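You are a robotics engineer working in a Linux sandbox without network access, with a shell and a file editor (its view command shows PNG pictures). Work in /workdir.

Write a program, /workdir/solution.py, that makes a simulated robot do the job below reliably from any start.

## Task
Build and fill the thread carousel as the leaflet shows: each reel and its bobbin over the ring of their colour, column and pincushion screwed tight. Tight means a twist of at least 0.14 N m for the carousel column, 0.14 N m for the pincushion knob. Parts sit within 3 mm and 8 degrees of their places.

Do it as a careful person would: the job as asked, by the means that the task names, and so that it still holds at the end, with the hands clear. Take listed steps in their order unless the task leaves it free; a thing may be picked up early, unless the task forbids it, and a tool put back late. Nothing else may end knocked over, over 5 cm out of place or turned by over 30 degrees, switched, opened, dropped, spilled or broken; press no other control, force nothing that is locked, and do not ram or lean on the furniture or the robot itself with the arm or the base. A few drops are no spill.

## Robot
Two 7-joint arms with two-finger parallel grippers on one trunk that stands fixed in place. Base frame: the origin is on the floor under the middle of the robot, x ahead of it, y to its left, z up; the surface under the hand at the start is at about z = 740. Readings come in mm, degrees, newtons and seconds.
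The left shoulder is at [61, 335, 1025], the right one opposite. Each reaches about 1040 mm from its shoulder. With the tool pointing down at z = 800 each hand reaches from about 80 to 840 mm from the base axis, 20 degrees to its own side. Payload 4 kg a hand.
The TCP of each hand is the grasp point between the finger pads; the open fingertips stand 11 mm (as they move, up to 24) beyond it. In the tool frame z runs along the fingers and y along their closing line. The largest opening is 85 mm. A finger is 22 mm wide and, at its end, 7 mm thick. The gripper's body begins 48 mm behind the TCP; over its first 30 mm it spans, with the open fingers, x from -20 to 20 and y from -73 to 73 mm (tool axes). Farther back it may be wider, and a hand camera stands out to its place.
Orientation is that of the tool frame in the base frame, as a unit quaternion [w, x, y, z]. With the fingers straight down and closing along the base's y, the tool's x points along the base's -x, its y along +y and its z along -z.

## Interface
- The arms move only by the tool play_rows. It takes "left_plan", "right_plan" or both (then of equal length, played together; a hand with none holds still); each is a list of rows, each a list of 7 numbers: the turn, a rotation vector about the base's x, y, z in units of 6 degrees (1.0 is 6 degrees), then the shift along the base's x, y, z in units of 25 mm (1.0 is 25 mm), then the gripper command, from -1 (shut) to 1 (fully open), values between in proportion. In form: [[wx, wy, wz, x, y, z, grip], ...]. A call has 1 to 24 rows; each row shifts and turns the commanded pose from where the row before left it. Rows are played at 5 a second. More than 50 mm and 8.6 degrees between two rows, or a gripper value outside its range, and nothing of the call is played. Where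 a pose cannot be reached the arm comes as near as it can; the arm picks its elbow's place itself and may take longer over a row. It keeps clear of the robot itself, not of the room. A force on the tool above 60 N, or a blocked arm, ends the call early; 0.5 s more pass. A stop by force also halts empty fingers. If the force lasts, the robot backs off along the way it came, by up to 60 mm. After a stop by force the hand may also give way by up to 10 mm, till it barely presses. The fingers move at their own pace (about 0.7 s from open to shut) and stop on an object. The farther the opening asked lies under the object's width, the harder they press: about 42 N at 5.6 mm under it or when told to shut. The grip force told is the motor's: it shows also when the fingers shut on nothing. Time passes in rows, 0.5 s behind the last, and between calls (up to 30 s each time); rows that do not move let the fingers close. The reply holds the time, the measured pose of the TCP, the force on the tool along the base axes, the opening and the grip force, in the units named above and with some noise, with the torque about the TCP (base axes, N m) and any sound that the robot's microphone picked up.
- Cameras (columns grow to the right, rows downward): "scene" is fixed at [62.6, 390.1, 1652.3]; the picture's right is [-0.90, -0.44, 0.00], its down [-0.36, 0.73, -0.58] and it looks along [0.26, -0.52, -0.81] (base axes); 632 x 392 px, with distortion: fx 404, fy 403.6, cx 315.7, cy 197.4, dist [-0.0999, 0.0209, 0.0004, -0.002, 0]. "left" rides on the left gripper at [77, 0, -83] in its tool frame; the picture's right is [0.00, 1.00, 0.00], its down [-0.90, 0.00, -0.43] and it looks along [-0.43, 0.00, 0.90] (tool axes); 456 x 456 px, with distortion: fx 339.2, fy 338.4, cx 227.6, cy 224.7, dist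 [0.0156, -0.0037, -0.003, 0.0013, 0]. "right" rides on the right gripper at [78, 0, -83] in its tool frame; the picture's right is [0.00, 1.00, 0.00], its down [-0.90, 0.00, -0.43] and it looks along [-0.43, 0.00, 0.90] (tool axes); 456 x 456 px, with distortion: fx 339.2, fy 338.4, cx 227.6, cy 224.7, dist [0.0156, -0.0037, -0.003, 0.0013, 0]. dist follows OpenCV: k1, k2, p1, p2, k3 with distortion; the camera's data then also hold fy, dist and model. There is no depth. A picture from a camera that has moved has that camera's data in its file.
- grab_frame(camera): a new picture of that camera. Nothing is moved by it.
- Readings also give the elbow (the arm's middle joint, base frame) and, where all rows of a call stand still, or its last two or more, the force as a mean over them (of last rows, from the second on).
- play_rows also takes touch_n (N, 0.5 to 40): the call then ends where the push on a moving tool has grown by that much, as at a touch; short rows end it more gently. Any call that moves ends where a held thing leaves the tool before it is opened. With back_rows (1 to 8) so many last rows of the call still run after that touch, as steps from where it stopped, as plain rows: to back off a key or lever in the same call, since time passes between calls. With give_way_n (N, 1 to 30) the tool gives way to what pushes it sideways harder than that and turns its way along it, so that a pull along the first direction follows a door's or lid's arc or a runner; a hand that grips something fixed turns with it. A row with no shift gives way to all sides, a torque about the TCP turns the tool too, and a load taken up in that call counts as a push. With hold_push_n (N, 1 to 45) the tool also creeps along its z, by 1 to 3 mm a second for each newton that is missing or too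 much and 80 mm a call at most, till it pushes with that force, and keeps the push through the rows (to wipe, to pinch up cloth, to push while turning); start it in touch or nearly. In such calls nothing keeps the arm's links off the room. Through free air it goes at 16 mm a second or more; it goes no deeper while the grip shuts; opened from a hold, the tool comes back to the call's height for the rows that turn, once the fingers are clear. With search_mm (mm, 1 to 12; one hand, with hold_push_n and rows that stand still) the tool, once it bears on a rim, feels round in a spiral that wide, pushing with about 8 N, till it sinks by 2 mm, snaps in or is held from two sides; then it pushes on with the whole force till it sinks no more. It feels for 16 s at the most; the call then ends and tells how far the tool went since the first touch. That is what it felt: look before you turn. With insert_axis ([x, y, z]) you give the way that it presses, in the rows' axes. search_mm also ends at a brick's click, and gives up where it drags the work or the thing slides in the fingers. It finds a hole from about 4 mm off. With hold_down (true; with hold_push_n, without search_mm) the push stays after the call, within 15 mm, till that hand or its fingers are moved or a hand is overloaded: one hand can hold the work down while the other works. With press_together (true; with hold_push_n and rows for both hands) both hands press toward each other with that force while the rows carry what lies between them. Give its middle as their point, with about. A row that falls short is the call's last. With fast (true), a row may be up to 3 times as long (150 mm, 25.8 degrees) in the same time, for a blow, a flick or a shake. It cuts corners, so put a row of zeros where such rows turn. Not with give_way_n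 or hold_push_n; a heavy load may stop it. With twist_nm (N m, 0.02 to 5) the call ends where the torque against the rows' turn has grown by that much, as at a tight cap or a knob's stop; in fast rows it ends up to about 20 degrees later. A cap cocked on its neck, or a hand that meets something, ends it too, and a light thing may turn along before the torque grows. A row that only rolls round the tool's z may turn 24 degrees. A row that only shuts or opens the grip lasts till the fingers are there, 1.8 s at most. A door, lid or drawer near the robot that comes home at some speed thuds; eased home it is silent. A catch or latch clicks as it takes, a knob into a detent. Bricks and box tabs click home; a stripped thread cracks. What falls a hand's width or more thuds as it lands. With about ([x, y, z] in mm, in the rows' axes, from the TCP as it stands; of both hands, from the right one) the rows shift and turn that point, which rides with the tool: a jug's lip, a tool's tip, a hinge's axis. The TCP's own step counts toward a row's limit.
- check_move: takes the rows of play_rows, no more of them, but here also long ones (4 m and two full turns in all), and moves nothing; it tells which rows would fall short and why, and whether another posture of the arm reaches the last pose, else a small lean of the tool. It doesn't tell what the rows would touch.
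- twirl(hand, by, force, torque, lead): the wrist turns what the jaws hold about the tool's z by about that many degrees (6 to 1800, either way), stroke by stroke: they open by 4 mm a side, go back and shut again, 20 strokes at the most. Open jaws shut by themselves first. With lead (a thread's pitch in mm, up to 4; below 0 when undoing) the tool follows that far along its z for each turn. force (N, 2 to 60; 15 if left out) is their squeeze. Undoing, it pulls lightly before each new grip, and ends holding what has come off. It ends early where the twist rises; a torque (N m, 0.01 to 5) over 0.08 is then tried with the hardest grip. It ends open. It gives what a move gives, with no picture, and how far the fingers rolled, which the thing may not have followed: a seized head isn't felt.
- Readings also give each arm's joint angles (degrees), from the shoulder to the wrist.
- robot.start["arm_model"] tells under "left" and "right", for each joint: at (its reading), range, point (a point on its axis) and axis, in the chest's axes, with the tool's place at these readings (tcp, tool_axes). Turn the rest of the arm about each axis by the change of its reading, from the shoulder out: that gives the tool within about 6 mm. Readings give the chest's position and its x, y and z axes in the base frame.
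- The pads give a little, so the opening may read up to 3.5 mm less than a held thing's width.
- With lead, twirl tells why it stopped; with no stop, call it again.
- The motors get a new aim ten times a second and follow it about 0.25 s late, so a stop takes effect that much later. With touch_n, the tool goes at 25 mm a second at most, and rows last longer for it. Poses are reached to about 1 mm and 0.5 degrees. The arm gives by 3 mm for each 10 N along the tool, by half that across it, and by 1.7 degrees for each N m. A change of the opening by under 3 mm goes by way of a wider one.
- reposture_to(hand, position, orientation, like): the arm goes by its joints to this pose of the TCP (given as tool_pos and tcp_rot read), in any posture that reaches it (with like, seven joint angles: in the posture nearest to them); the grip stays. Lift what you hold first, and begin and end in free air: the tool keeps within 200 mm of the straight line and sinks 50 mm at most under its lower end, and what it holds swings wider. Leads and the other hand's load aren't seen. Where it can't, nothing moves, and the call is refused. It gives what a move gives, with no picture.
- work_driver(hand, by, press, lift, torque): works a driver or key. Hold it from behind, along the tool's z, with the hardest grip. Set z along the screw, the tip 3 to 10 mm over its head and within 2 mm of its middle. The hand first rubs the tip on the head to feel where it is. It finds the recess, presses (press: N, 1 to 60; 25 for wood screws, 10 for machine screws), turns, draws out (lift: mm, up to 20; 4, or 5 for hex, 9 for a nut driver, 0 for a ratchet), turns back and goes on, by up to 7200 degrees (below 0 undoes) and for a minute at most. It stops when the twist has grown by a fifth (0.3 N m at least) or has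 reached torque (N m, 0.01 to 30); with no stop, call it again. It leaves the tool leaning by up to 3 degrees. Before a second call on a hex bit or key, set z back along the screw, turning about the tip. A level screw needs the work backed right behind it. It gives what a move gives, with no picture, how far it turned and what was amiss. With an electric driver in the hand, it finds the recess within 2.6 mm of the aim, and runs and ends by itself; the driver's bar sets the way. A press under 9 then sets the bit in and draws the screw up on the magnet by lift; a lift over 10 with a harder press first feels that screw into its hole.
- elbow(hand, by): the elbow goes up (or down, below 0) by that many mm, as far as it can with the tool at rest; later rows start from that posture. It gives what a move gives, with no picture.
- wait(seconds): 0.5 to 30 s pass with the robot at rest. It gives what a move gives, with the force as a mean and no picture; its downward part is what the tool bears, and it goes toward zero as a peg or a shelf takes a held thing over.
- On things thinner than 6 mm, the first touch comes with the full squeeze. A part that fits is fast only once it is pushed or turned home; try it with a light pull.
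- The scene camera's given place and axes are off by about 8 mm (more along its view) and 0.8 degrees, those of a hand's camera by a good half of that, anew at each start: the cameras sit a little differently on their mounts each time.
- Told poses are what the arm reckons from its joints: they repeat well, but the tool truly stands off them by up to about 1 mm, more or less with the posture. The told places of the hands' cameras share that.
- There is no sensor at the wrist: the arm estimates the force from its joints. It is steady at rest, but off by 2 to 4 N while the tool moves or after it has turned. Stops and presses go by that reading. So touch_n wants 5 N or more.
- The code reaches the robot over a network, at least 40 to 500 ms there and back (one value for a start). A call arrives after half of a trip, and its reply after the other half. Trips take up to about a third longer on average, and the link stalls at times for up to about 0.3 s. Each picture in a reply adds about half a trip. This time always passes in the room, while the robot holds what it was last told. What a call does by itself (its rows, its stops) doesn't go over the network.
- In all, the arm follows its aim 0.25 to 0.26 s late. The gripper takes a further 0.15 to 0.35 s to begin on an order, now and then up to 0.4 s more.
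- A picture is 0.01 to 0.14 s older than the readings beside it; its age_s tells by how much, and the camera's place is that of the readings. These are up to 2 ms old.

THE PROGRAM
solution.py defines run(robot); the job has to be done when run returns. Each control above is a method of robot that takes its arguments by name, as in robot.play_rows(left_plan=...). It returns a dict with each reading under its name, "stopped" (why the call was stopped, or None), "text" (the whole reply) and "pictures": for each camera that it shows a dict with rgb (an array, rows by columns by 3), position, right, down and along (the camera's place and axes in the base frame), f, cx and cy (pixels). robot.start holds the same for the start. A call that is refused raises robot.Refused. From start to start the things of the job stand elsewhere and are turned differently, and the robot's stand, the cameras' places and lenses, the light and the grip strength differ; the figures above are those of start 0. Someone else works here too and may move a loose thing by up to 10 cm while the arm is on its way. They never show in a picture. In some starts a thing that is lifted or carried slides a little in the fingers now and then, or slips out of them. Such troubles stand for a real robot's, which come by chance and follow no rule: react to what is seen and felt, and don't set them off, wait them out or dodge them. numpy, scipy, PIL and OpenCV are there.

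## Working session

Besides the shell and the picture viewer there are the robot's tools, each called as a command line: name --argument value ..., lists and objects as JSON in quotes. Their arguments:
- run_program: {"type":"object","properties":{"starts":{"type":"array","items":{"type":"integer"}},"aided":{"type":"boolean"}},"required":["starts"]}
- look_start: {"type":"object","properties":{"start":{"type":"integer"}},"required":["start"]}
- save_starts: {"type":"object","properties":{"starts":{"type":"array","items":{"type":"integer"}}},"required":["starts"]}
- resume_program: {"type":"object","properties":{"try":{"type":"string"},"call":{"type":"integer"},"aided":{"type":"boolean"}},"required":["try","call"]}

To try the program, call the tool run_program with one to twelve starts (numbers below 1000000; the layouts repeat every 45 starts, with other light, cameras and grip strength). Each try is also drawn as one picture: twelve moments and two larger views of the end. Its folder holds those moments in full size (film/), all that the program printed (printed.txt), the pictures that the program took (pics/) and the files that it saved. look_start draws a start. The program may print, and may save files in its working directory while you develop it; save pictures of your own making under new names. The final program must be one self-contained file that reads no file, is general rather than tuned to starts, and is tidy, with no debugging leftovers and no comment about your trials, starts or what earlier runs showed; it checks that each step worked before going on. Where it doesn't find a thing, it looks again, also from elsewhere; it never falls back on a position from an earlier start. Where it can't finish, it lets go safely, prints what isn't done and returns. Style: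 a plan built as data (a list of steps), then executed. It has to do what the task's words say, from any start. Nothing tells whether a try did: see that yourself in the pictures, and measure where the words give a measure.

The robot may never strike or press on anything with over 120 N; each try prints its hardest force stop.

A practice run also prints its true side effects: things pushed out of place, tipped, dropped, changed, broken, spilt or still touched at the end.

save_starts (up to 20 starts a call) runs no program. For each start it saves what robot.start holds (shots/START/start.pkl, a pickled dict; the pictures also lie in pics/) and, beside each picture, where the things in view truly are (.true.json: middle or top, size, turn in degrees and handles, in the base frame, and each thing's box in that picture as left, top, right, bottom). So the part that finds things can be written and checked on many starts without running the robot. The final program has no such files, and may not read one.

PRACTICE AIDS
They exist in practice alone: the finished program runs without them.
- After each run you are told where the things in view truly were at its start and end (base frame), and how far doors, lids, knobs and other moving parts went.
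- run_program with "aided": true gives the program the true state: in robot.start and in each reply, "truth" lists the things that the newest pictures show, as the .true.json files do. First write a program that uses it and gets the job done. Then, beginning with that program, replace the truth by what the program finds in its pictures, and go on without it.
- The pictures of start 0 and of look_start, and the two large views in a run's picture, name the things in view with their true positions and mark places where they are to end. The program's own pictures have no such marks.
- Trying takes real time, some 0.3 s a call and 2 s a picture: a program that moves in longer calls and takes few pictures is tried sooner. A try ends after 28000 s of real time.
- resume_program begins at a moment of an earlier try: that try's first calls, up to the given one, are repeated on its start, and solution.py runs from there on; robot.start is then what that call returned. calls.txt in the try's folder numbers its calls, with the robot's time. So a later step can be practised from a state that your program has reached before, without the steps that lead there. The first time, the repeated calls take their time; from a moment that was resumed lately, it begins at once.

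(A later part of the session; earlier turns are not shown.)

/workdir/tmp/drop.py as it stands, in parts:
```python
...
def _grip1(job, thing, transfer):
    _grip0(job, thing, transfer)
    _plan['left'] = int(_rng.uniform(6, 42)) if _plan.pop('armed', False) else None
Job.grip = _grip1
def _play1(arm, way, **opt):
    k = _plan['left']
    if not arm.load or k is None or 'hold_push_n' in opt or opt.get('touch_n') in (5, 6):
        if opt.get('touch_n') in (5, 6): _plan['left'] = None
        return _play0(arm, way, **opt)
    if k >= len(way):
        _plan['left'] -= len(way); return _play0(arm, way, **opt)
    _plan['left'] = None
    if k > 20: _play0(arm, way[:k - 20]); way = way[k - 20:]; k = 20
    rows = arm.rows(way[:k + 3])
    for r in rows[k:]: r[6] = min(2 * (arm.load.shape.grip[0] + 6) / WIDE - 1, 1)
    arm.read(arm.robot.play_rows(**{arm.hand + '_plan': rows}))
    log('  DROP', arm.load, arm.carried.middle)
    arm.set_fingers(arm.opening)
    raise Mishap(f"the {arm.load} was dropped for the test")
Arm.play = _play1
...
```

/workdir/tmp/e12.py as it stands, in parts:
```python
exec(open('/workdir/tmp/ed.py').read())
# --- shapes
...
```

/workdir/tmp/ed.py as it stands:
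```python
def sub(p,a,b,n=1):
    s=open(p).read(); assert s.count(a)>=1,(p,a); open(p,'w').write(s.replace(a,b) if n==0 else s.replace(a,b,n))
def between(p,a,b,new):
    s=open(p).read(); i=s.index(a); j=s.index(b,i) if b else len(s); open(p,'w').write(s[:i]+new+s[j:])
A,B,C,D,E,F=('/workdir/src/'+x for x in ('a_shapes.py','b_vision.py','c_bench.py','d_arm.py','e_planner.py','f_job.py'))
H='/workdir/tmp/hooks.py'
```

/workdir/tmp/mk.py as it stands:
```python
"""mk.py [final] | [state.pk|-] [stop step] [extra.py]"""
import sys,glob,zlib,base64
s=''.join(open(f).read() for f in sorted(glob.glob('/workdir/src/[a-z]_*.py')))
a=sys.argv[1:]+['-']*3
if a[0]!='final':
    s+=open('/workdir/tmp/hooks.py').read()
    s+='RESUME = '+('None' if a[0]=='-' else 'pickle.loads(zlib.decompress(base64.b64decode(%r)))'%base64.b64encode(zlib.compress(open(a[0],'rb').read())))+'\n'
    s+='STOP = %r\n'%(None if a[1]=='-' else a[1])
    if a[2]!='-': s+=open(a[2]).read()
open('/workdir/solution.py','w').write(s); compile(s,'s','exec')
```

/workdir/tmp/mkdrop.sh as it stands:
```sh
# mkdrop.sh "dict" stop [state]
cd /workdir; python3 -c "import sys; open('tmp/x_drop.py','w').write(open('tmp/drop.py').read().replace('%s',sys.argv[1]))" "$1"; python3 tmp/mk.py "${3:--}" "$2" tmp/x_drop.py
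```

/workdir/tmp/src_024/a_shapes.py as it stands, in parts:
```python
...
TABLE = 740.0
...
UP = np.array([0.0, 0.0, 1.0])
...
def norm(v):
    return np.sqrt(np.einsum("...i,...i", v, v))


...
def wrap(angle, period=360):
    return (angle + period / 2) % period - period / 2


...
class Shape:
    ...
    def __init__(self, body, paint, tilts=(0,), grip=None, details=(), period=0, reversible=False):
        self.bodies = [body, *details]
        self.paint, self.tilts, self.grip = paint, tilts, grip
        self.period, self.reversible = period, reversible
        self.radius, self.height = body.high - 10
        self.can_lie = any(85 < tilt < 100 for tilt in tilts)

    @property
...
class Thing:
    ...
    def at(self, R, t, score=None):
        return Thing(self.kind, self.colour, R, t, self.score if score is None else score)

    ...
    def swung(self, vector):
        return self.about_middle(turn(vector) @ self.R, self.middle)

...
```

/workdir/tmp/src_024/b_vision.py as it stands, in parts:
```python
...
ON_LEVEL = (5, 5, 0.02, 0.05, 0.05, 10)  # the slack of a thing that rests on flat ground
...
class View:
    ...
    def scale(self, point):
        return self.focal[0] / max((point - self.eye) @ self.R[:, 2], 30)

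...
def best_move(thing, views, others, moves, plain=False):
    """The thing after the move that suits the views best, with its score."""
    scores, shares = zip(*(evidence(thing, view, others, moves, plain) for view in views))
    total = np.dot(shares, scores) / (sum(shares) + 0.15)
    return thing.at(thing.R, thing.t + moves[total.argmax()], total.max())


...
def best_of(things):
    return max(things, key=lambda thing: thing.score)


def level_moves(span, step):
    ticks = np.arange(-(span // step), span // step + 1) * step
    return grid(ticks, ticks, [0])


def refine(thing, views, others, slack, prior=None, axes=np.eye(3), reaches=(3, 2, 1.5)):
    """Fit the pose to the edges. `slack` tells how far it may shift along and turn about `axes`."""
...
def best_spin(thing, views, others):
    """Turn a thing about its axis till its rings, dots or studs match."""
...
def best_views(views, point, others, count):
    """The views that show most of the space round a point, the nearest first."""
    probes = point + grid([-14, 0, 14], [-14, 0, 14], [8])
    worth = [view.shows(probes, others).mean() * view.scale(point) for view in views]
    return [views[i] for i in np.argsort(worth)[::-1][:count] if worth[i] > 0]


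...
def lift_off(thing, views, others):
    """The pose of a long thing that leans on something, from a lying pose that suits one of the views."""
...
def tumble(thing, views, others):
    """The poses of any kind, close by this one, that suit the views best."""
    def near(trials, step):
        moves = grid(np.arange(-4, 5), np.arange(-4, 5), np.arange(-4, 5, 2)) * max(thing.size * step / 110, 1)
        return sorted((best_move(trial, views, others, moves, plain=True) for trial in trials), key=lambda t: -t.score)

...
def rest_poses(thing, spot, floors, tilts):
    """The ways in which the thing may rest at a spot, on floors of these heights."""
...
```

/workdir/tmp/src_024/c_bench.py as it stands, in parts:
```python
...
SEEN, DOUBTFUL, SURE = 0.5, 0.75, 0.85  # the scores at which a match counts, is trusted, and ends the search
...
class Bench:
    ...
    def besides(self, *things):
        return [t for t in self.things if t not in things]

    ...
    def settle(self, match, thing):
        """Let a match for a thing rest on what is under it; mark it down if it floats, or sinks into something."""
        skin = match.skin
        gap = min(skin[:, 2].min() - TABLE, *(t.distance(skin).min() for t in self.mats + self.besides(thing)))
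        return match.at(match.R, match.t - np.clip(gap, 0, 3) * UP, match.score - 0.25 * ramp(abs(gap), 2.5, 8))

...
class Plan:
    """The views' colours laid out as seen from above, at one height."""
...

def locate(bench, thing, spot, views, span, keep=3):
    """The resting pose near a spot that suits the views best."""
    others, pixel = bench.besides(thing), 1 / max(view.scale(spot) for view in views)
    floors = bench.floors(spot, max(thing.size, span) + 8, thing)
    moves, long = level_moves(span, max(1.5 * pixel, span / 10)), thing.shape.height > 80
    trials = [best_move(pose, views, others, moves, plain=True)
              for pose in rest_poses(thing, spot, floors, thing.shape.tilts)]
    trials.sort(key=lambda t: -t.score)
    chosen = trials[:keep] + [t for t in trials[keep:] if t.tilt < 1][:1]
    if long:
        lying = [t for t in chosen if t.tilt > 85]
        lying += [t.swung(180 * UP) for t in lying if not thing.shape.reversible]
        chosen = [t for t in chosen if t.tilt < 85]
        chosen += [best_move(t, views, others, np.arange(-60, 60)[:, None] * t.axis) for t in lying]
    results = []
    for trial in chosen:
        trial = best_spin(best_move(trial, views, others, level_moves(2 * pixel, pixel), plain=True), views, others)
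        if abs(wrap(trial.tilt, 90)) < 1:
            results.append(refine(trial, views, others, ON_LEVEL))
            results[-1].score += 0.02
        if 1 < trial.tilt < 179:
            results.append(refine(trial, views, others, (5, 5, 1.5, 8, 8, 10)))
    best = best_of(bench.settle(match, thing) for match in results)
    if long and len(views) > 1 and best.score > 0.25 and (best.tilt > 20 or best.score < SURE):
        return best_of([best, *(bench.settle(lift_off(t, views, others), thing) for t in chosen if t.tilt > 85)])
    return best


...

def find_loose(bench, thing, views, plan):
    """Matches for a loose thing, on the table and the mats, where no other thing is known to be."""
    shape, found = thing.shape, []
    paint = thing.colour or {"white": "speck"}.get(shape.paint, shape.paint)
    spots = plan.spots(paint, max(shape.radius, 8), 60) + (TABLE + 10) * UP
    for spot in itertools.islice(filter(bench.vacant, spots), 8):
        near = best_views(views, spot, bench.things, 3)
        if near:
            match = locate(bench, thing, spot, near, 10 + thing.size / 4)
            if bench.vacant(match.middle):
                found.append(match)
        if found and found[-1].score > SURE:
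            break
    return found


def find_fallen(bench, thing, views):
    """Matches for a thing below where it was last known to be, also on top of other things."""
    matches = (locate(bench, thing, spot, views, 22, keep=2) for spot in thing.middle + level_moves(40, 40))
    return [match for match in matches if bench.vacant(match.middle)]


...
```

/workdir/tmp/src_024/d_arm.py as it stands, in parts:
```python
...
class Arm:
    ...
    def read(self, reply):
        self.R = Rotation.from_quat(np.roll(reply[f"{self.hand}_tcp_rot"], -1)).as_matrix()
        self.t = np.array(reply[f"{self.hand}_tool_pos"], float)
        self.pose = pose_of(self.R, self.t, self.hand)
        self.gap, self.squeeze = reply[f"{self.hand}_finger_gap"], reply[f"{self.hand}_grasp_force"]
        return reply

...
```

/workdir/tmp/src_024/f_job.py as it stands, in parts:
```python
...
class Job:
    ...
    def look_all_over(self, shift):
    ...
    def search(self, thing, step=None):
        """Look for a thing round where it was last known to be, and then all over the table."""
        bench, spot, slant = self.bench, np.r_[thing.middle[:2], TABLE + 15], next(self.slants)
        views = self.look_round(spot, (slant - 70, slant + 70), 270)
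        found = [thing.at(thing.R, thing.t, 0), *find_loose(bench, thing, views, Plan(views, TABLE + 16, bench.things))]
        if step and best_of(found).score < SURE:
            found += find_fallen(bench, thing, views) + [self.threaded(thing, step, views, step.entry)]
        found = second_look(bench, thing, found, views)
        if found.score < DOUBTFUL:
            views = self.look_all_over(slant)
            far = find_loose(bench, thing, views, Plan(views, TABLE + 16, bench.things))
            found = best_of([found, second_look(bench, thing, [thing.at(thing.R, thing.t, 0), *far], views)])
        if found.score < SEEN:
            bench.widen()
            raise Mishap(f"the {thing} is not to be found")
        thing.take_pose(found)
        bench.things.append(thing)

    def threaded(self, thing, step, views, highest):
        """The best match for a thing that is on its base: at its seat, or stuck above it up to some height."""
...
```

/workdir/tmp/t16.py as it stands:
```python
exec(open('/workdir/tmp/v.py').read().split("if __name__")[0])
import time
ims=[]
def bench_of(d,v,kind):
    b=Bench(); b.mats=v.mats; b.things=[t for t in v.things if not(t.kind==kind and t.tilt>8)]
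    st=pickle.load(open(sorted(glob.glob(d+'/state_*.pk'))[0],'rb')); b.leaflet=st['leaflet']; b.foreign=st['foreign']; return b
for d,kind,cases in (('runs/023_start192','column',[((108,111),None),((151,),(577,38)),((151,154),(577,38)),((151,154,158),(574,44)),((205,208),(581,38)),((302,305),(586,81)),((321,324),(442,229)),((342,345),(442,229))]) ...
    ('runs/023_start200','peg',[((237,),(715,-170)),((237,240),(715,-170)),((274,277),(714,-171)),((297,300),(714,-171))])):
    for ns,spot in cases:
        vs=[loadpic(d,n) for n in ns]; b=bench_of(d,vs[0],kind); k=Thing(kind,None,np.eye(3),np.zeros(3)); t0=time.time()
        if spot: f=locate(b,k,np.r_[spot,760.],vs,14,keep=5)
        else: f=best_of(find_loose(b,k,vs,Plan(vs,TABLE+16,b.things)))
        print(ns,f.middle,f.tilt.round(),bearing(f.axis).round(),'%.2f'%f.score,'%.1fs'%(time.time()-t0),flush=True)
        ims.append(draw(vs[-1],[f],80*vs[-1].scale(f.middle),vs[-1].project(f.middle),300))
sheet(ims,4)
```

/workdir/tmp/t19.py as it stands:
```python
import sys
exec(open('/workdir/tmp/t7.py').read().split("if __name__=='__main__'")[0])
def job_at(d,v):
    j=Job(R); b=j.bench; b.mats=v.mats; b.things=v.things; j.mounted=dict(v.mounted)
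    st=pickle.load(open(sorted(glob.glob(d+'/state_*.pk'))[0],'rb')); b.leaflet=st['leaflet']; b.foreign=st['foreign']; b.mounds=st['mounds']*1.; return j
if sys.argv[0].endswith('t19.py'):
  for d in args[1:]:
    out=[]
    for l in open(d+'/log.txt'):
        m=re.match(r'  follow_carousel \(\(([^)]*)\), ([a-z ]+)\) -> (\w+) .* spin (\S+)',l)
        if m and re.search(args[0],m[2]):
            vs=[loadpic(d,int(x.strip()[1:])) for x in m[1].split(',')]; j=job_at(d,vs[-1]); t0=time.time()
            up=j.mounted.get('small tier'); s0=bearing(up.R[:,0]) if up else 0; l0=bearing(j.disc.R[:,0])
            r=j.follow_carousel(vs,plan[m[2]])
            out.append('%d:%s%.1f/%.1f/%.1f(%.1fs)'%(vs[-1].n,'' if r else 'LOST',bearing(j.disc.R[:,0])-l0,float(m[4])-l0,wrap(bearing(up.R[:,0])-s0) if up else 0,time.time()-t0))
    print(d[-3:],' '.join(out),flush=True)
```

View /workdir/tmp/a.png

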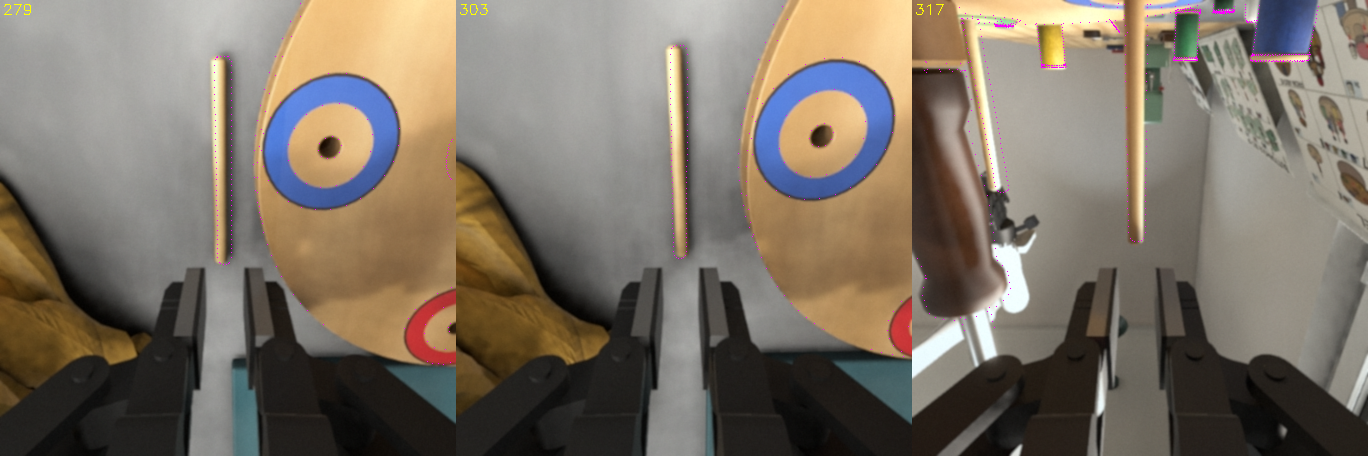

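```bash
cd /workdir; python3 - <<'E'
exec(open('/workdir/tmp/ed.py').read())
between(C,'def locate(','def find_loose','''def rough_poses(bench, thing, spot, views, span, keep):
    """The few resting poses near a spot that suit the views best."""
    others, pixel = bench.besides(thing), 1 / max(view.scale(spot) for view in views)
    floors = bench.floors(spot, max(thing.size, span) + 8, thing)
    moves = level_moves(span, max(1.5 * pixel, span / 10))
    trials = ranked(best_move(pose, views, others, moves, plain=True)
                    for pose in rest_poses(thing, spot, floors, thing.shape.tilts))
    chosen = trials[:keep] + [t for t in trials[keep:] if t.tilt < 1][:1]
    if thing.shape.long:
        lying = [t for t in chosen if t.tilt > 85]
        lying += [t.swung(180 * UP) for t in lying if not thing.shape.reversible]
        chosen = [t for t in chosen if t.tilt < 85]
        chosen += [best_move(t, views, others, np.arange(-60, 60)[:, None] * t.axis) for t in lying]
    return [best_move(trial, views, others, level_moves(2 * pixel, pixel), plain=True) for trial in chosen]


def locate(bench, thing, spot, views, span, keep=3):
    """The resting pose near a spot that suits the views best."""
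    others, results = bench.besides(thing), []
    for trial in rough_poses(bench, thing, spot, views, span, keep):
        trial = best_spin(trial, views, others)
        if abs(wrap(trial.tilt, 90)) < 1:
            results.append(refine(trial, views, others, ON_LEVEL))
            results[-1].score += 0.02
        if 1 < trial.tilt < 179:
            results.append(refine(trial, views, others, (5, 5, 1.5, 8, 8, 10)))
    return best_of(bench.settle(match, thing) for match in results)


def second_look(bench, thing, matches, views):
    """The best of the matches; or, if that is doubtful, a better one near by in which the thing leans on something."""
    others, matches = bench.besides(thing), ranked(matches)
    best, long = matches[0], thing.shape.long
    for k in range(3):
        if not matches or matches[0].score < 0.2 or best.score > DOUBTFUL and not (long and k == 0 and best.tilt > 20):
            break
        match = matches[0]
        matches = [other for other in matches if norm(other.middle - match.middle) > thing.size]
        near = best_views(views, match.middle, others, 3)
        if len(near) > 1:
            poses = tumble(match, near, others) if not long else (
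                lift_off(t, near, others) for t in rough_poses(bench, thing, match.middle, near, 14, 4) if t.tilt > 85)
            leaning = best_of([best, *(bench.settle(pose, thing) for pose in poses)])
            best = leaning if leaning.score > best.score + (0.02 if long else 0.06) else best
    return best


''')
sub(B,'''def level_moves(''','''def ranked(things):
    return sorted(things, key=lambda thing: -thing.score)


def level_moves(''')
sub(B,"return sorted((best_move(trial, views, others, moves, plain=True) for trial in trials), key=lambda t: -t.score)","return ranked(best_move(trial, views, others, moves, plain=True) for trial in trials)")
sub(A,"        self.can_lie = any(85 < tilt < 100 for tilt in tilts)\n","        self.can_lie, self.long = any(85 < tilt < 100 for tilt in tilts), self.height > 80\n")
between(F,"        found = [thing.at(thing.R, thing.t, 0), *find_loose","        if found.score < SEEN:\n            bench.widen","""        found = [self.threaded(thing, step, views, step.entry) if step else thing.at(thing.R, thing.t, 0)]
        if best_of(found).score < SURE:
            found += find_loose(bench, thing, views, Plan(views, TABLE + 16, bench.things))
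        if best_of(found).score < SURE:
            found += find_fallen(bench, thing, views)
        found = second_look(bench, thing, found, views)
        if found.score < DOUBTFUL:
            views = self.look_all_over(slant)
            far = find_loose(bench, thing, views, Plan(views, TABLE + 16, bench.things))
            found = best_of([found, second_look(bench, thing, far or [found], views)])
""")
E
sed -i 's/^        print(ns,f.middle/        f=second_look(b,k,[f],vs); print(ns,f.middle/' tmp/t16.py; python3 tmp/t16.py; for d in runs/023_start{181,211,196} runs/024_start{245,241}; do ls -l --time-style=full-iso $d | awk '{print $7}' | sort | sed -n '2p;$p' | tr '\n' ' '; echo $d; done; ps aux --sort=-%cpu | head -5 | cut -c1-200
```

```text
(108, 111) [583.3  36.4 779.5] 74.0 -98.0 0.95 24.5s
(151,) [576.8  43.7 761.4] 90.0 -106.0 0.72 1.9s
(151, 154) [582.6  37.5 776.9] 75.0 -98.0 0.97 10.5s
(151, 154, 158) [582.6  37.5 776.9] 74.0 -98.0 0.94 15.9s
(205, 208) [582.5  37.5 777.5] 74.0 -98.0 0.89 10.4s
(302, 305) [582.6  37.1 777.2] 75.0 -98.0 0.90 9.0s
(321, 324) [484.4 216.7 761.4] 90.0 -15.0 0.79 6.0s
(342, 345) [485.2 215.3 761.4] 90.0 -15.0 1.06 5.8s
(237,) [ 715.8 -168.9  750.9] 90.0 133.0 1.11 0.7s
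(237, 240) [ 716.9 -169.2  747.7] 82.0 130.0 1.10 4.3s
(274, 277) [ 714.7 -171.7  748.1] 82.0 137.0 1.08 4.1s
(297, 300) [ 714.4 -171.3  748.4] 82.0 137.0 1.11 4.3s
00:00:00.000000000 06:35:20.635078527 runs/023_start181
00:00:00.000000000 06:19:21.247038062 runs/023_start211
00:00:00.000000000 05:39:31.090937249 runs/023_start196
00:00:00.000000000 07:18:09.579186881 runs/024_start245
00:00:00.000000000 07:13:49.839175925 runs/024_start241
USER       PID %CPU %MEM    VSZ   RSS TTY      STAT START   TIME COMMAND
root      6536  0.5  0.0      0     0 ?        I    05:27   0:35 [kdamond.0]
root         1  0.3  0.3  66384 14104 ?        S<Ll Dec22   2:15 /process_api --firecracker-init --addr 0.0.0.0:2024 --max-ws-buffer-size 32768 --block-local-connections --log-vsock-port 5002 --contro
root      6623  0.0  0.0      0     0 ?        I    06:29   0:00 [kworker/0:0-events]
```

```bash
cd /workdir; sed -i 's/_rng.uniform(6, 42)/_rng.uniform(6, 30)/; s/    raise Mishap(f"the {arm.load} was dropped for the test")/    raise Mishap("drop")/' tmp/drop.py; sh tmp/mkdrop.sh "{'washer':.7,'large tier':.7,'column':.7,'small tier':.8,'knob':.7}" -; rm -rf tmp/src_025; cp -r src tmp/src_025; python3 tmp/t19.py 'thimble' runs/023_start215
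```

```text
215 529:-0.4/-0.4/-0.0(3.6s) 538:-0.1/-0.0/-1.0(3.7s) 547:-0.1/-0.1/-0.3(3.4s) 556:0.1/0.1/-0.0(3.7s) 565:-0.1/-0.1/1.1(3.8s) 574:0.1/0.2/0.5(3.6s) 648:-0.2/-0.2/0.0(3.3s) 653:0.1/0.1/1.2(1.6s) 671:-0.1/-0.1/-1.6(3.4s) 676:-0.0/-0.0/0.7(1.8s) 694:0.1/0.1/-1.7(4.5s) 699:-0.3/-0.3/1.5(2.4s) 709:0.3/0.3/-1.7(6.7s)
```

run_program --starts '[229,233,235,236,240,242,243,247,248,250,252,255]' --aided true

```text
start 229: the program ran to its end; ended at 2349 s after 987 calls; force stops 0; side effects: none; picture: runs/025_start229/film.png
truly, at the start (base frame, mm): carousel foot middle [493.0, 21.0, 774.0], turned 64.0 degrees; nylon bearing washer middle [706.0, -171.0, 742.0], turned -29.0 degrees; large carousel tier middle [421.0, 326.0, 764.0], turned 90.0 degrees; small carousel tier middle [642.0, 365.0, 764.0], turned -100.0 degrees; wooden reel peg middle [609.0, -133.0, 791.0], turned -90.0 degrees; cotton reel middle [569.0, -127.0, 776.0], turned -83.0 degrees; steel bobbin middle [636.0, 57.0, 746.0], turned 24.0 degrees; wooden reel peg middle [609.0, -193.0, 791.0], turned -90.0 degrees; cotton reel middle [675.0, 201.0, 755.0], turned -86.0 degrees; steel bobbin middle [377.0, -165.0, 755.0], turned -133.0 degrees; wooden reel peg middle [609.0, -253.0, 791.0], turned -90.0 degrees; cotton reel middle [463.0, -176.0, 776.0], turned 62.0 degrees; steel bobbin middle [317.0, -147.0, 746.0], turned 9.0 degrees; wooden reel peg middle [609.0, -313.0, 791.0], turned -90.0 degrees; cotton reel middle [634.0, 107.0, 767.0], turned 35.0 degrees; steel bobbin middle [568.0, -183.0, 755.0], turned 132.0 degrees
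truly, at the end (base frame, mm): carousel foot middle [494.0, 20.0, 774.0], turned 57.0 degrees; large carousel tier middle [494.0, 20.0, 780.0], turned 88.0 degrees; small carousel tier middle [495.0, 21.0, 886.0], turned -121.0 degrees; wooden reel peg middle [557.0, 18.0, 810.0], turned -108.0 degrees; cotton reel middle [431.0, 23.0, 806.0], turned -102.0 degrees; steel bobbin middle [431.0, 23.0, 839.0], turned -1.0 degrees; wooden reel peg middle [481.0, 132.0, 743.0], turned -110.0 degrees; cotton reel middle [492.0, -41.0, 806.0], turned -158.0 degrees; steel bobbin middle [493.0, -41.0, 839.0], turned -155.0 degrees; wooden reel peg middle [432.0, 23.0, 810.0], turned -107.0 degrees; cotton reel middle [556.0, 18.0, 806.0], turned -130.0 degrees; steel bobbin middle [557.0, 19.0, 839.0], turned 47.0 degrees; cotton reel middle [498.0, 80.0, 806.0], turned 23.0 degrees; steel bobbin middle [680.0, -2.0, 750.0], turned -157.0 degrees; china thimble middle [522.0, 36.0, 891.0], turned -7.0 degrees; china thimble middle [466.0, 38.0, 891.0], turned -102.0 degrees
washer: the washer is not where it was
washer: drop
red peg: drop
red peg: the right hand did not get where it should
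green reel: drop
blue reel: drop
blue bobbin: drop
blue bobbin: the left hand did not get where it should
red bobbin: drop
small tier: drop
knob: drop
first thimble: drop
The carousel is built and filled.

start 233: the program ran to its end; ended at 2543 s after 1127 calls; force stops 0; side effects: none; picture: runs/025_start233/film.png
truly, at the start (base frame, mm): carousel foot middle [587.0, 73.0, 774.0], turned -96.0 degrees; nylon bearing washer middle [741.0, -250.0, 742.0], turned -131.0 degrees; large carousel tier middle [469.0, 379.0, 764.0], turned 134.0 degrees; small carousel tier middle [661.0, 449.0, 764.0], turned -23.0 degrees; wooden reel peg middle [659.0, -83.0, 791.0], turned -90.0 degrees; cotton reel middle [422.0, -142.0, 776.0], turned -89.0 degrees; steel bobbin middle [747.0, -117.0, 746.0], turned -86.0 degrees; wooden reel peg middle [659.0, -143.0, 791.0], turned -90.0 degrees; cotton reel middle [560.0, 217.0, 776.0], turned 10.0 degrees; steel bobbin middle [594.0, -294.0, 755.0], turned 136.0 degrees; wooden reel peg middle [659.0, -203.0, 791.0], turned -90.0 degrees; cotton reel middle [746.0, -171.0, 755.0], turned -87.0 degrees; steel bobbin middle [401.0, 71.0, 746.0], turned -40.0 degrees; wooden reel peg middle [659.0, -263.0, 791.0], turned -90.0 degrees; cotton reel middle [378.0, -58.0, 767.0], turned 156.0 degrees; steel bobbin middle [541.0, -67.0, 755.0], turned -98.0 degrees
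truly, at the end (base frame, mm): carousel foot middle [588.0, 73.0, 774.0], turned -96.0 degrees; large carousel tier middle [587.0, 73.0, 780.0], turned 131.0 degrees; small carousel tier middle [588.0, 73.0, 886.0], turned -109.0 degrees; wooden reel peg middle [546.0, 120.0, 810.0], turned -71.0 degrees; cotton reel middle [628.0, 25.0, 806.0], turned -89.0 degrees; steel bobbin middle [628.0, 24.0, 839.0], turned -93.0 degrees; wooden reel peg middle [713.0, -147.0, 743.0], turned 169.0 degrees; cotton reel middle [634.0, 113.0, 806.0], turned -178.0 degrees; steel bobbin middle [635.0, 113.0, 839.0], turned 52.0 degrees; wooden reel peg middle [628.0, 25.0, 810.0], turned -64.0 degrees; cotton reel middle [546.0, 120.0, 806.0], turned 63.0 degrees; steel bobbin middle [546.0, 119.0, 839.0], turned -41.0 degrees; wooden reel peg middle [634.0, 113.0, 810.0], turned 31.0 degrees; china thimble middle [595.0, 41.0, 891.0], turned 172.0 degrees; china thimble middle [557.0, 83.0, 891.0], turned -8.0 degrees; china thimble middle [612.0, 95.0, 891.0], turned -98.0 degrees
washer: the fingers missed the washer
blue peg: drop
blue peg: the peg is not where it was
blue peg: there is no way to take the peg
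blue peg: there is no way to take the peg
blue peg: there is no way to take the peg
blue peg: there is no way to take the peg
blue peg: there is no way to take the peg
blue peg: there is no way to take the peg
blue peg: there is no way to take the peg
blue peg: there is no way to take the peg
blue peg: there is no way to take the peg
blue peg: there is no way to take the peg
blue peg: there is no way to take the peg
blue peg: there is no way to take the peg
FAILED the blue peg could not be fitted
yellow peg: drop
yellow peg: there is no way to take the peg
yellow peg: the yellow peg does not go on
yellow peg: the peg is not where it was
yellow reel: drop
yellow reel: the left hand did not get where it should
yellow bobbin: drop
small tier: drop
small tier: the fingers met something on the way to the small tier
knob: drop
third thimble: drop
on.py", line 1911, in g
    try: r = f(job, *a, **k)
             ~^^^^^^^^^^^^^^
  File "solution.py", line 1835, in review
    outer = [(step, self.mounted[step.name]) for step in plan if step.kind in ("reel", "bobbin", "thimble")]
                    ~~~~~~~~~~~~^^^^^^^^^^^
KeyError: 'blue reel'

start 235: the program ran to its end; ended at 3938 s after 1519 calls; force stops 0; side effects: tc thimble2 on the floor; picture: runs/025_start235/film.png
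truly, at the start (base frame, mm): carousel foot middle [381.0, -23.0, 774.0], turned -100.0 degrees; nylon bearing washer middle [280.0, -444.0, 742.0], turned -16.0 degrees; large carousel tier middle [308.0, 232.0, 764.0], turned -45.0 degrees; small carousel tier middle [503.0, 375.0, 761.0], turned 168.0 degrees; wooden reel peg middle [509.0, -183.0, 791.0], turned -90.0 degrees; cotton reel middle [607.0, -267.0, 767.0], turned -146.0 degrees; steel bobbin middle [586.0, -377.0, 746.0], turned 33.0 degrees; wooden reel peg middle [509.0, -243.0, 791.0], turned -90.0 degrees; cotton reel middle [503.0, 7.0, 767.0], turned 104.0 degrees; steel bobbin middle [234.0, -289.0, 746.0], turned -178.0 degrees; wooden reel peg middle [509.0, -303.0, 791.0], turned -90.0 degrees; cotton reel middle [274.0, -168.0, 776.0], turned 82.0 degrees; steel bobbin middle [503.0, -85.0, 746.0], turned 17.0 degrees; wooden reel peg middle [509.0, -363.0, 791.0], turned -90.0 degrees; cotton reel middle [617.0, -112.0, 755.0], turned -7.0 degrees; steel bobbin middle [277.0, -220.0, 755.0], turned 125.0 degrees
truly, at the end (base frame, mm): carousel foot middle [379.0, -25.0, 774.0], turned -100.0 degrees; large carousel tier middle [379.0, -26.0, 780.0], turned -47.0 degrees; small carousel tier middle [379.0, -26.0, 886.0], turned -171.0 degrees; wooden reel peg middle [444.0, -136.0, 743.0], turned 79.0 degrees; cotton reel middle [338.0, 19.0, 806.0], turned -143.0 degrees; steel bobbin middle [338.0, 20.0, 839.0], turned 88.0 degrees; wooden reel peg middle [426.0, 16.0, 810.0], turned -90.0 degrees; cotton reel middle [333.0, -69.0, 806.0], turned 78.0 degrees; steel bobbin middle [334.0, -69.0, 839.0], turned -171.0 degrees; wooden reel peg middle [337.0, 19.0, 810.0], turned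 59.0 degrees; cotton reel middle [273.0, -168.0, 776.0], turned 82.0 degrees; steel bobbin middle [503.0, -85.0, 746.0], turned 17.0 degrees; wooden reel peg middle [334.0, -68.0, 810.0], turned -121.0 degrees; cotton reel middle [426.0, 16.0, 806.0], turned -132.0 degrees; steel bobbin middle [426.0, 15.0, 839.0], turned 143.0 degrees; china thimble middle [409.0, -38.0, 891.0], turned 163.0 degrees
green peg: drop
green peg: there is no way to take the peg
green peg: there is no way to take the peg
green peg: there is no way to take the peg
green peg: there is no way to take the peg
green peg: there is no way to take the peg
green peg: there is no way to take the peg
green peg: there is no way to take the peg
green peg: there is no way to take the peg
green peg: there is no way to take the peg
green peg: there is no way to take the peg
green peg: there is no way to take the peg
green peg: there is no way to take the peg
green peg: there is no way to take the peg
FAILED the green peg could not be fitted
red peg: drop
yellow peg: the peg slipped out of the fingers
blue bobbin: drop
red bobbin: drop
small tier: drop
knob: drop
first thimble: drop
first thimble: the thimble is not where it was
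first thimble: the thimble is not where it was
first thimble: the thimble is not where it was
first thimble: the thimble is not where it was
first thimble: the thimble is not where it was
first thimble: the thimble is not where it was
first thimble: the right hand did not get where it should
first thimble: the thimble is not where it was
first thimble: the thimble is not where it was
first thimble: the thimble is not where it was
first thimble: the thimble is not where it was
first thimble: the thimble is not where it was
first thimble: the thimble is not where it was
FAILED the first thimble could not be fitted
second thimble: drop
third thimble: drop
n.py", line 1911, in g
    try: r = f(job, *a, **k)
             ~^^^^^^^^^^^^^^
  File "solution.py", line 1835, in review
    outer = [(step, self.mounted[step.name]) for step in plan if step.kind in ("reel", "bobbin", "thimble")]
                    ~~~~~~~~~~~~^^^^^^^^^^^
KeyError: 'green reel'

start 236: the program ran to its end; ended at 3971 s after 1914 calls; force stops 0; side effects: tc cushion on the floor; picture: runs/025_start236/film.png
truly, at the start (base frame, mm): carousel foot middle [413.0, 29.0, 774.0], turned -95.0 degrees; nylon bearing washer middle [360.0, -135.0, 751.0], turned 104.0 degrees; large carousel tier middle [296.0, 337.0, 764.0], turned 133.0 degrees; small carousel tier middle [478.0, 420.0, 762.0], turned 172.0 degrees; wooden reel peg middle [509.0, -133.0, 791.0], turned -90.0 degrees; cotton reel middle [252.0, -1.0, 767.0], turned 94.0 degrees; steel bobbin middle [389.0, -227.0, 755.0], turned 96.0 degrees; wooden reel peg middle [509.0, -193.0, 791.0], turned -90.0 degrees; cotton reel middle [265.0, 158.0, 776.0], turned 75.0 degrees; steel bobbin middle [366.0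, -355.0, 751.0], turned -149.0 degrees; wooden reel peg middle [509.0, -253.0, 791.0], turned -90.0 degrees; cotton reel middle [229.0, -312.0, 767.0], turned 19.0 degrees; steel bobbin middle [232.0, 84.0, 746.0], turned 71.0 degrees; wooden reel peg middle [509.0, -313.0, 791.0], turned -90.0 degrees; cotton reel middle [468.0, -61.0, 755.0], turned -177.0 degrees; steel bobbin middle [225.0, -256.0, 746.0], turned 52.0 degrees
truly, at the end (base frame, mm): carousel foot middle [412.0, 27.0, 774.0], turned -95.0 degrees; large carousel tier middle [412.0, 27.0, 780.0], turned 76.0 degrees; small carousel tier middle [413.0, 27.0, 886.0], turned 167.0 degrees; wooden reel peg middle [353.0, 42.0, 810.0], turned -155.0 degrees; cotton reel middle [472.0, 11.0, 806.0], turned 80.0 degrees; steel bobbin middle [494.0, -86.0, 750.0], turned 126.0 degrees; cotton reel middle [428.0, 87.0, 806.0], turned -152.0 degrees; steel bobbin middle [429.0, 86.0, 839.0], turned -5.0 degrees; wooden reel peg middle [473.0, 11.0, 810.0], turned 141.0 degrees; cotton reel middle [353.0, 41.0, 806.0], turned -146.0 degrees; steel bobbin middle [353.0, 42.0, 839.0], turned 56.0 degrees; wooden reel peg middle [428.0, 87.0, 810.0], turned -88.0 degrees; cotton reel middle [396.0, -34.0, 806.0], turned 143.0 degrees; steel bobbin middle [394.0, -36.0, 839.0], turned 35.0 degrees; china thimble middle [437.0, 5.0, 891.0], turned -47.0 degrees; china thimble middle [382.0, 17.0, 891.0], turned -124.0 degrees
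column: drop
red peg: drop
yellow peg: drop
yellow peg: the peg is not where it was
yellow peg: the peg is not where it was
yellow peg: the fingers missed the peg
yellow peg: the right hand did not get where it should
yellow peg: the fingers missed the peg
yellow peg: the right hand did not get where it should
yellow peg: the yellow peg does not go on
yellow peg: the peg is not where it was
green reel: drop
blue reel: the blue reel is not where it was
blue reel: drop
yellow reel: drop
red bobbin: drop
red bobbin: there is no way to take the red bobbin
red bobbin: there is no way to take the red bobbin
red bobbin: there is no way to take the red bobbin
red bobbin: there is no way to take the red bobbin
red bobbin: there is no way to take the red bobbin
red bobbin: there is no way to take the red bobbin
red bobbin: there is no way to take the red bobbin
red bobbin: there is no way to take the red bobbin
red bobbin: there is no way to take the red bobbin
red bobbin: there is no way to take the red bobbin
red bobbin: there is no way to take the red bobbin
red bobbin: there is no way to take the red bobbin
red bobbin: there is no way to take the red bobbin
FAILED the red bobbin could not be fitted
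small tier: drop
knob: drop
knob: the knob is not to be found
knob: the knob is not to be found
knob: the knob is not to be found
knob: the knob is not to be found
knob: the knob is not to be found
knob: the knob is not to be found
knob: the knob is not to be found
knob: the knob is not to be found
knob: the knob is not to be found
knob: the knob is not to be found
knob: the knob is not to be found
knob: the knob is not to be found
knob: the knob is not to be found
FAILED the knob could not be fitted
first thimble: drop
n.py", line 1911, in g
    try: r = f(job, *a, **k)
             ~^^^^^^^^^^^^^^
  File "solution.py", line 1835, in review
    outer = [(step, self.mounted[step.name]) for step in plan if step.kind in ("reel", "bobbin", "thimble")]
                    ~~~~~~~~~~~~^^^^^^^^^^^
KeyError: 'red bobbin'

start 240: the program ran to its end; ended at 4247 s after 1847 calls; force stops 0; side effects: tc reel blue on the floor; picture: runs/025_start240/film.png
truly, at the start (base frame, mm): carousel foot middle [532.0, 122.0, 774.0], turned -90.0 degrees; nylon bearing washer middle [336.0, -268.0, 742.0], turned 42.0 degrees; large carousel tier middle [412.0, 334.0, 764.0], turned 71.0 degrees; small carousel tier middle [620.0, 435.0, 765.0], turned -94.0 degrees; wooden reel peg middle [609.0, -33.0, 791.0], turned -90.0 degrees; cotton reel middle [317.0, -19.0, 767.0], turned -133.0 degrees; steel bobbin middle [674.0, 151.0, 746.0], turned -151.0 degrees; wooden reel peg middle [609.0, -93.0, 791.0], turned -90.0 degrees; cotton reel middle [498.0, -46.0, 776.0], turned -135.0 degrees; steel bobbin middle [424.0, -177.0, 755.0], turned -90.0 degrees; wooden reel peg middle [609.0, -153.0, 791.0], turned -90.0 degrees; cotton reel middle [637.0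, 39.0, 755.0], turned -180.0 degrees; steel bobbin middle [450.0, -292.0, 746.0], turned 94.0 degrees; wooden reel peg middle [609.0, -213.0, 791.0], turned -90.0 degrees; cotton reel middle [417.0, -345.0, 767.0], turned -110.0 degrees; steel bobbin middle [421.0, 51.0, 746.0], turned 95.0 degrees
truly, at the end (base frame, mm): carousel foot middle [531.0, 124.0, 774.0], turned -101.0 degrees; large carousel tier middle [532.0, 125.0, 780.0], turned 75.0 degrees; small carousel tier middle [620.0, 435.0, 765.0], turned -94.0 degrees; wooden reel peg middle [548.0, 184.0, 810.0], turned -30.0 degrees; cotton reel middle [516.0, 64.0, 806.0], turned -104.0 degrees; steel bobbin middle [516.0, 65.0, 839.0], turned -152.0 degrees; wooden reel peg middle [471.0, 140.0, 810.0], turned -60.0 degrees; cotton reel middle [498.0, -45.0, 776.0], turned -135.0 degrees; steel bobbin middle [424.0, -176.0, 755.0], turned -90.0 degrees; wooden reel peg middle [515.0, 64.0, 810.0], turned 167.0 degrees; cotton reel middle [547.0, 184.0, 806.0], turned -141.0 degrees; steel bobbin middle [548.0, 183.0, 839.0], turned 95.0 degrees; wooden reel peg middle [550.0, 93.0, 782.0], turned -74.0 degrees; cotton reel middle [100.0, 783.0, 15.0], turned -171.0 degrees; steel bobbin middle [471.0, 140.0, 785.0], turned 55.0 degrees; china thimble middle [376.0, 197.0, 752.0], turned 121.0 degrees
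washer: drop
blue peg: drop
red peg: drop
red peg: the peg slipped out of the fingers
yellow peg: drop
yellow peg: the peg is not where it was
yellow peg: the fingers missed the peg
yellow peg: the peg is not where it was
yellow peg: there is no way to take the peg
yellow peg: the peg is not where it was
yellow peg: the peg is not where it was
yellow peg: the peg is not where it was
yellow peg: the peg is not where it was
yellow peg: the peg is not where it was
yellow peg: the peg is not where it was
yellow peg: the peg is not where it was
yellow peg: the peg is not where it was
yellow peg: the peg is not where it was
FAILED the yellow peg could not be fitted
green reel: drop
green reel: the green reel is not where it was
blue reel: drop
blue reel: the blue reel is not to be found
blue reel: the blue reel is not where it was
blue reel: the blue reel is not to be found
blue reel: the blue reel is not to be found
blue reel: the blue reel is not to be found
blue reel: the blue reel is not to be found
blue reel: the blue reel is not to be found
blue reel: the blue reel is not to be found
blue reel: the blue reel is not to be found
blue reel: the blue reel is not to be found
blue reel: the blue reel is not to be found
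blue reel: the blue reel is not to be found
blue reel: the blue reel is not to be found
FAILED the blue reel could not be fitted
blue bobbin: the fingers missed the blue bobbin
blue bobbin: the blue bobbin is not where it was
~~~~~~~~~~~~~~~~~~^^^^^^^^^^^^^^^^^
  File "solution.py", line 1911, in g
    try: r = f(job, *a, **k)
             ~^^^^^^^^^^^^^^
  File "solution.py", line 1553, in follow_carousel
    base, disc = self.mounted[step.base], self.disc
                 ~~~~~~~~~~~~^^^^^^^^^^^
KeyError: 'small tier'

start 242: the program ran to its end; ended at 2225 s after 1012 calls; force stops 0; side effects: none; picture: runs/025_start242/film.png
truly, at the start (base frame, mm): carousel foot middle [560.0, -101.0, 774.0], turned -174.0 degrees; nylon bearing washer middle [264.0, -269.0, 742.0], turned -130.0 degrees; large carousel tier middle [385.0, 184.0, 764.0], turned -100.0 degrees; small carousel tier middle [598.0, 291.0, 764.0], turned 171.0 degrees; wooden reel peg middle [559.0, -233.0, 791.0], turned -90.0 degrees; cotton reel middle [344.0, -48.0, 767.0], turned -131.0 degrees; steel bobbin middle [331.0, -191.0, 751.0], turned -172.0 degrees; wooden reel peg middle [559.0, -293.0, 791.0], turned -90.0 degrees; cotton reel middle [632.0, -227.0, 755.0], turned 93.0 degrees; steel bobbin middle [615.0, -356.0, 746.0], turned -85.0 degrees; wooden reel peg middle [559.0, -353.0, 791.0], turned -90.0 degrees; cotton reel middle [300.0, -414.0, 776.0], turned -46.0 degrees; steel bobbin middle [379.0, -358.0, 755.0], turned -120.0 degrees; wooden reel peg middle [559.0, -413.0, 791.0], turned -90.0 degrees; cotton reel middle [488.0, -365.0, 776.0], turned -149.0 degrees; steel bobbin middle [406.0, -189.0, 750.0], turned -180.0 degrees
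truly, at the end (base frame, mm): carousel foot middle [561.0, -102.0, 774.0], turned -174.0 degrees; large carousel tier middle [561.0, -102.0, 780.0], turned -100.0 degrees; small carousel tier middle [596.0, 51.0, 769.0], turned -76.0 degrees; wooden reel peg middle [552.0, -162.0, 810.0], turned -84.0 degrees; cotton reel middle [572.0, -41.0, 806.0], turned -116.0 degrees; steel bobbin middle [572.0, -42.0, 839.0], turned 165.0 degrees; wooden reel peg middle [623.0, -114.0, 810.0], turned -85.0 degrees; cotton reel middle [501.0, -92.0, 806.0], turned -143.0 degrees; steel bobbin middle [501.0, -92.0, 839.0], turned -85.0 degrees; wooden reel peg middle [572.0, -42.0, 810.0], turned -56.0 degrees; cotton reel middle [552.0, -162.0, 806.0], turned -17.0 degrees; steel bobbin middle [552.0, -162.0, 839.0], turned -50.0 degrees; wooden reel peg middle [500.0, -92.0, 810.0], turned -89.0 degrees; cotton reel middle [623.0, -113.0, 806.0], turned -150.0 degrees; steel bobbin middle [623.0, -115.0, 839.0], turned 105.0 degrees; china thimble middle [414.0, 13.0, 752.0], turned 103.0 degrees
washer: drop
column: drop
column: there is no way to take the column
column: there is no way to take the column
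column: the left hand did not get where it should
yellow reel: the yellow reel is not where it was
yellow reel: drop
green bobbin: drop
blue bobbin: drop
small tier: drop
small tier: the fingers met something on the way to the small tier
small tier: the small tier is not where it was
small tier: there is no way to take the small tier
small tier: there is no way to take the small tier
small tier: there is no way to take the small tier
small tier: there is no way to take the small tier
small tier: there is no way to take the small tier
small tier: there is no way to take the small tier
small tier: there is no way to take the small tier
small tier: there is no way to take the small tier
small tier: there is no way to take the small tier
small tier: there is no way to take the small tier
small tier: there is no way to take the small tier
FAILED the small tier could not be fitted
~~~~~~~~~~~~~~~~~~^^^^^^^^^^^^^^^^^
  File "solution.py", line 1911, in g
    try: r = f(job, *a, **k)
             ~^^^^^^^^^^^^^^
  File "solution.py", line 1553, in follow_carousel
    base, disc = self.mounted[step.base], self.disc
                 ~~~~~~~~~~~~^^^^^^^^^^^
KeyError: 'small tier'

start 243: the program ran to its end; ended at 1891 s after 893 calls; force stops 0; side effects: none; picture: runs/025_start243/film.png
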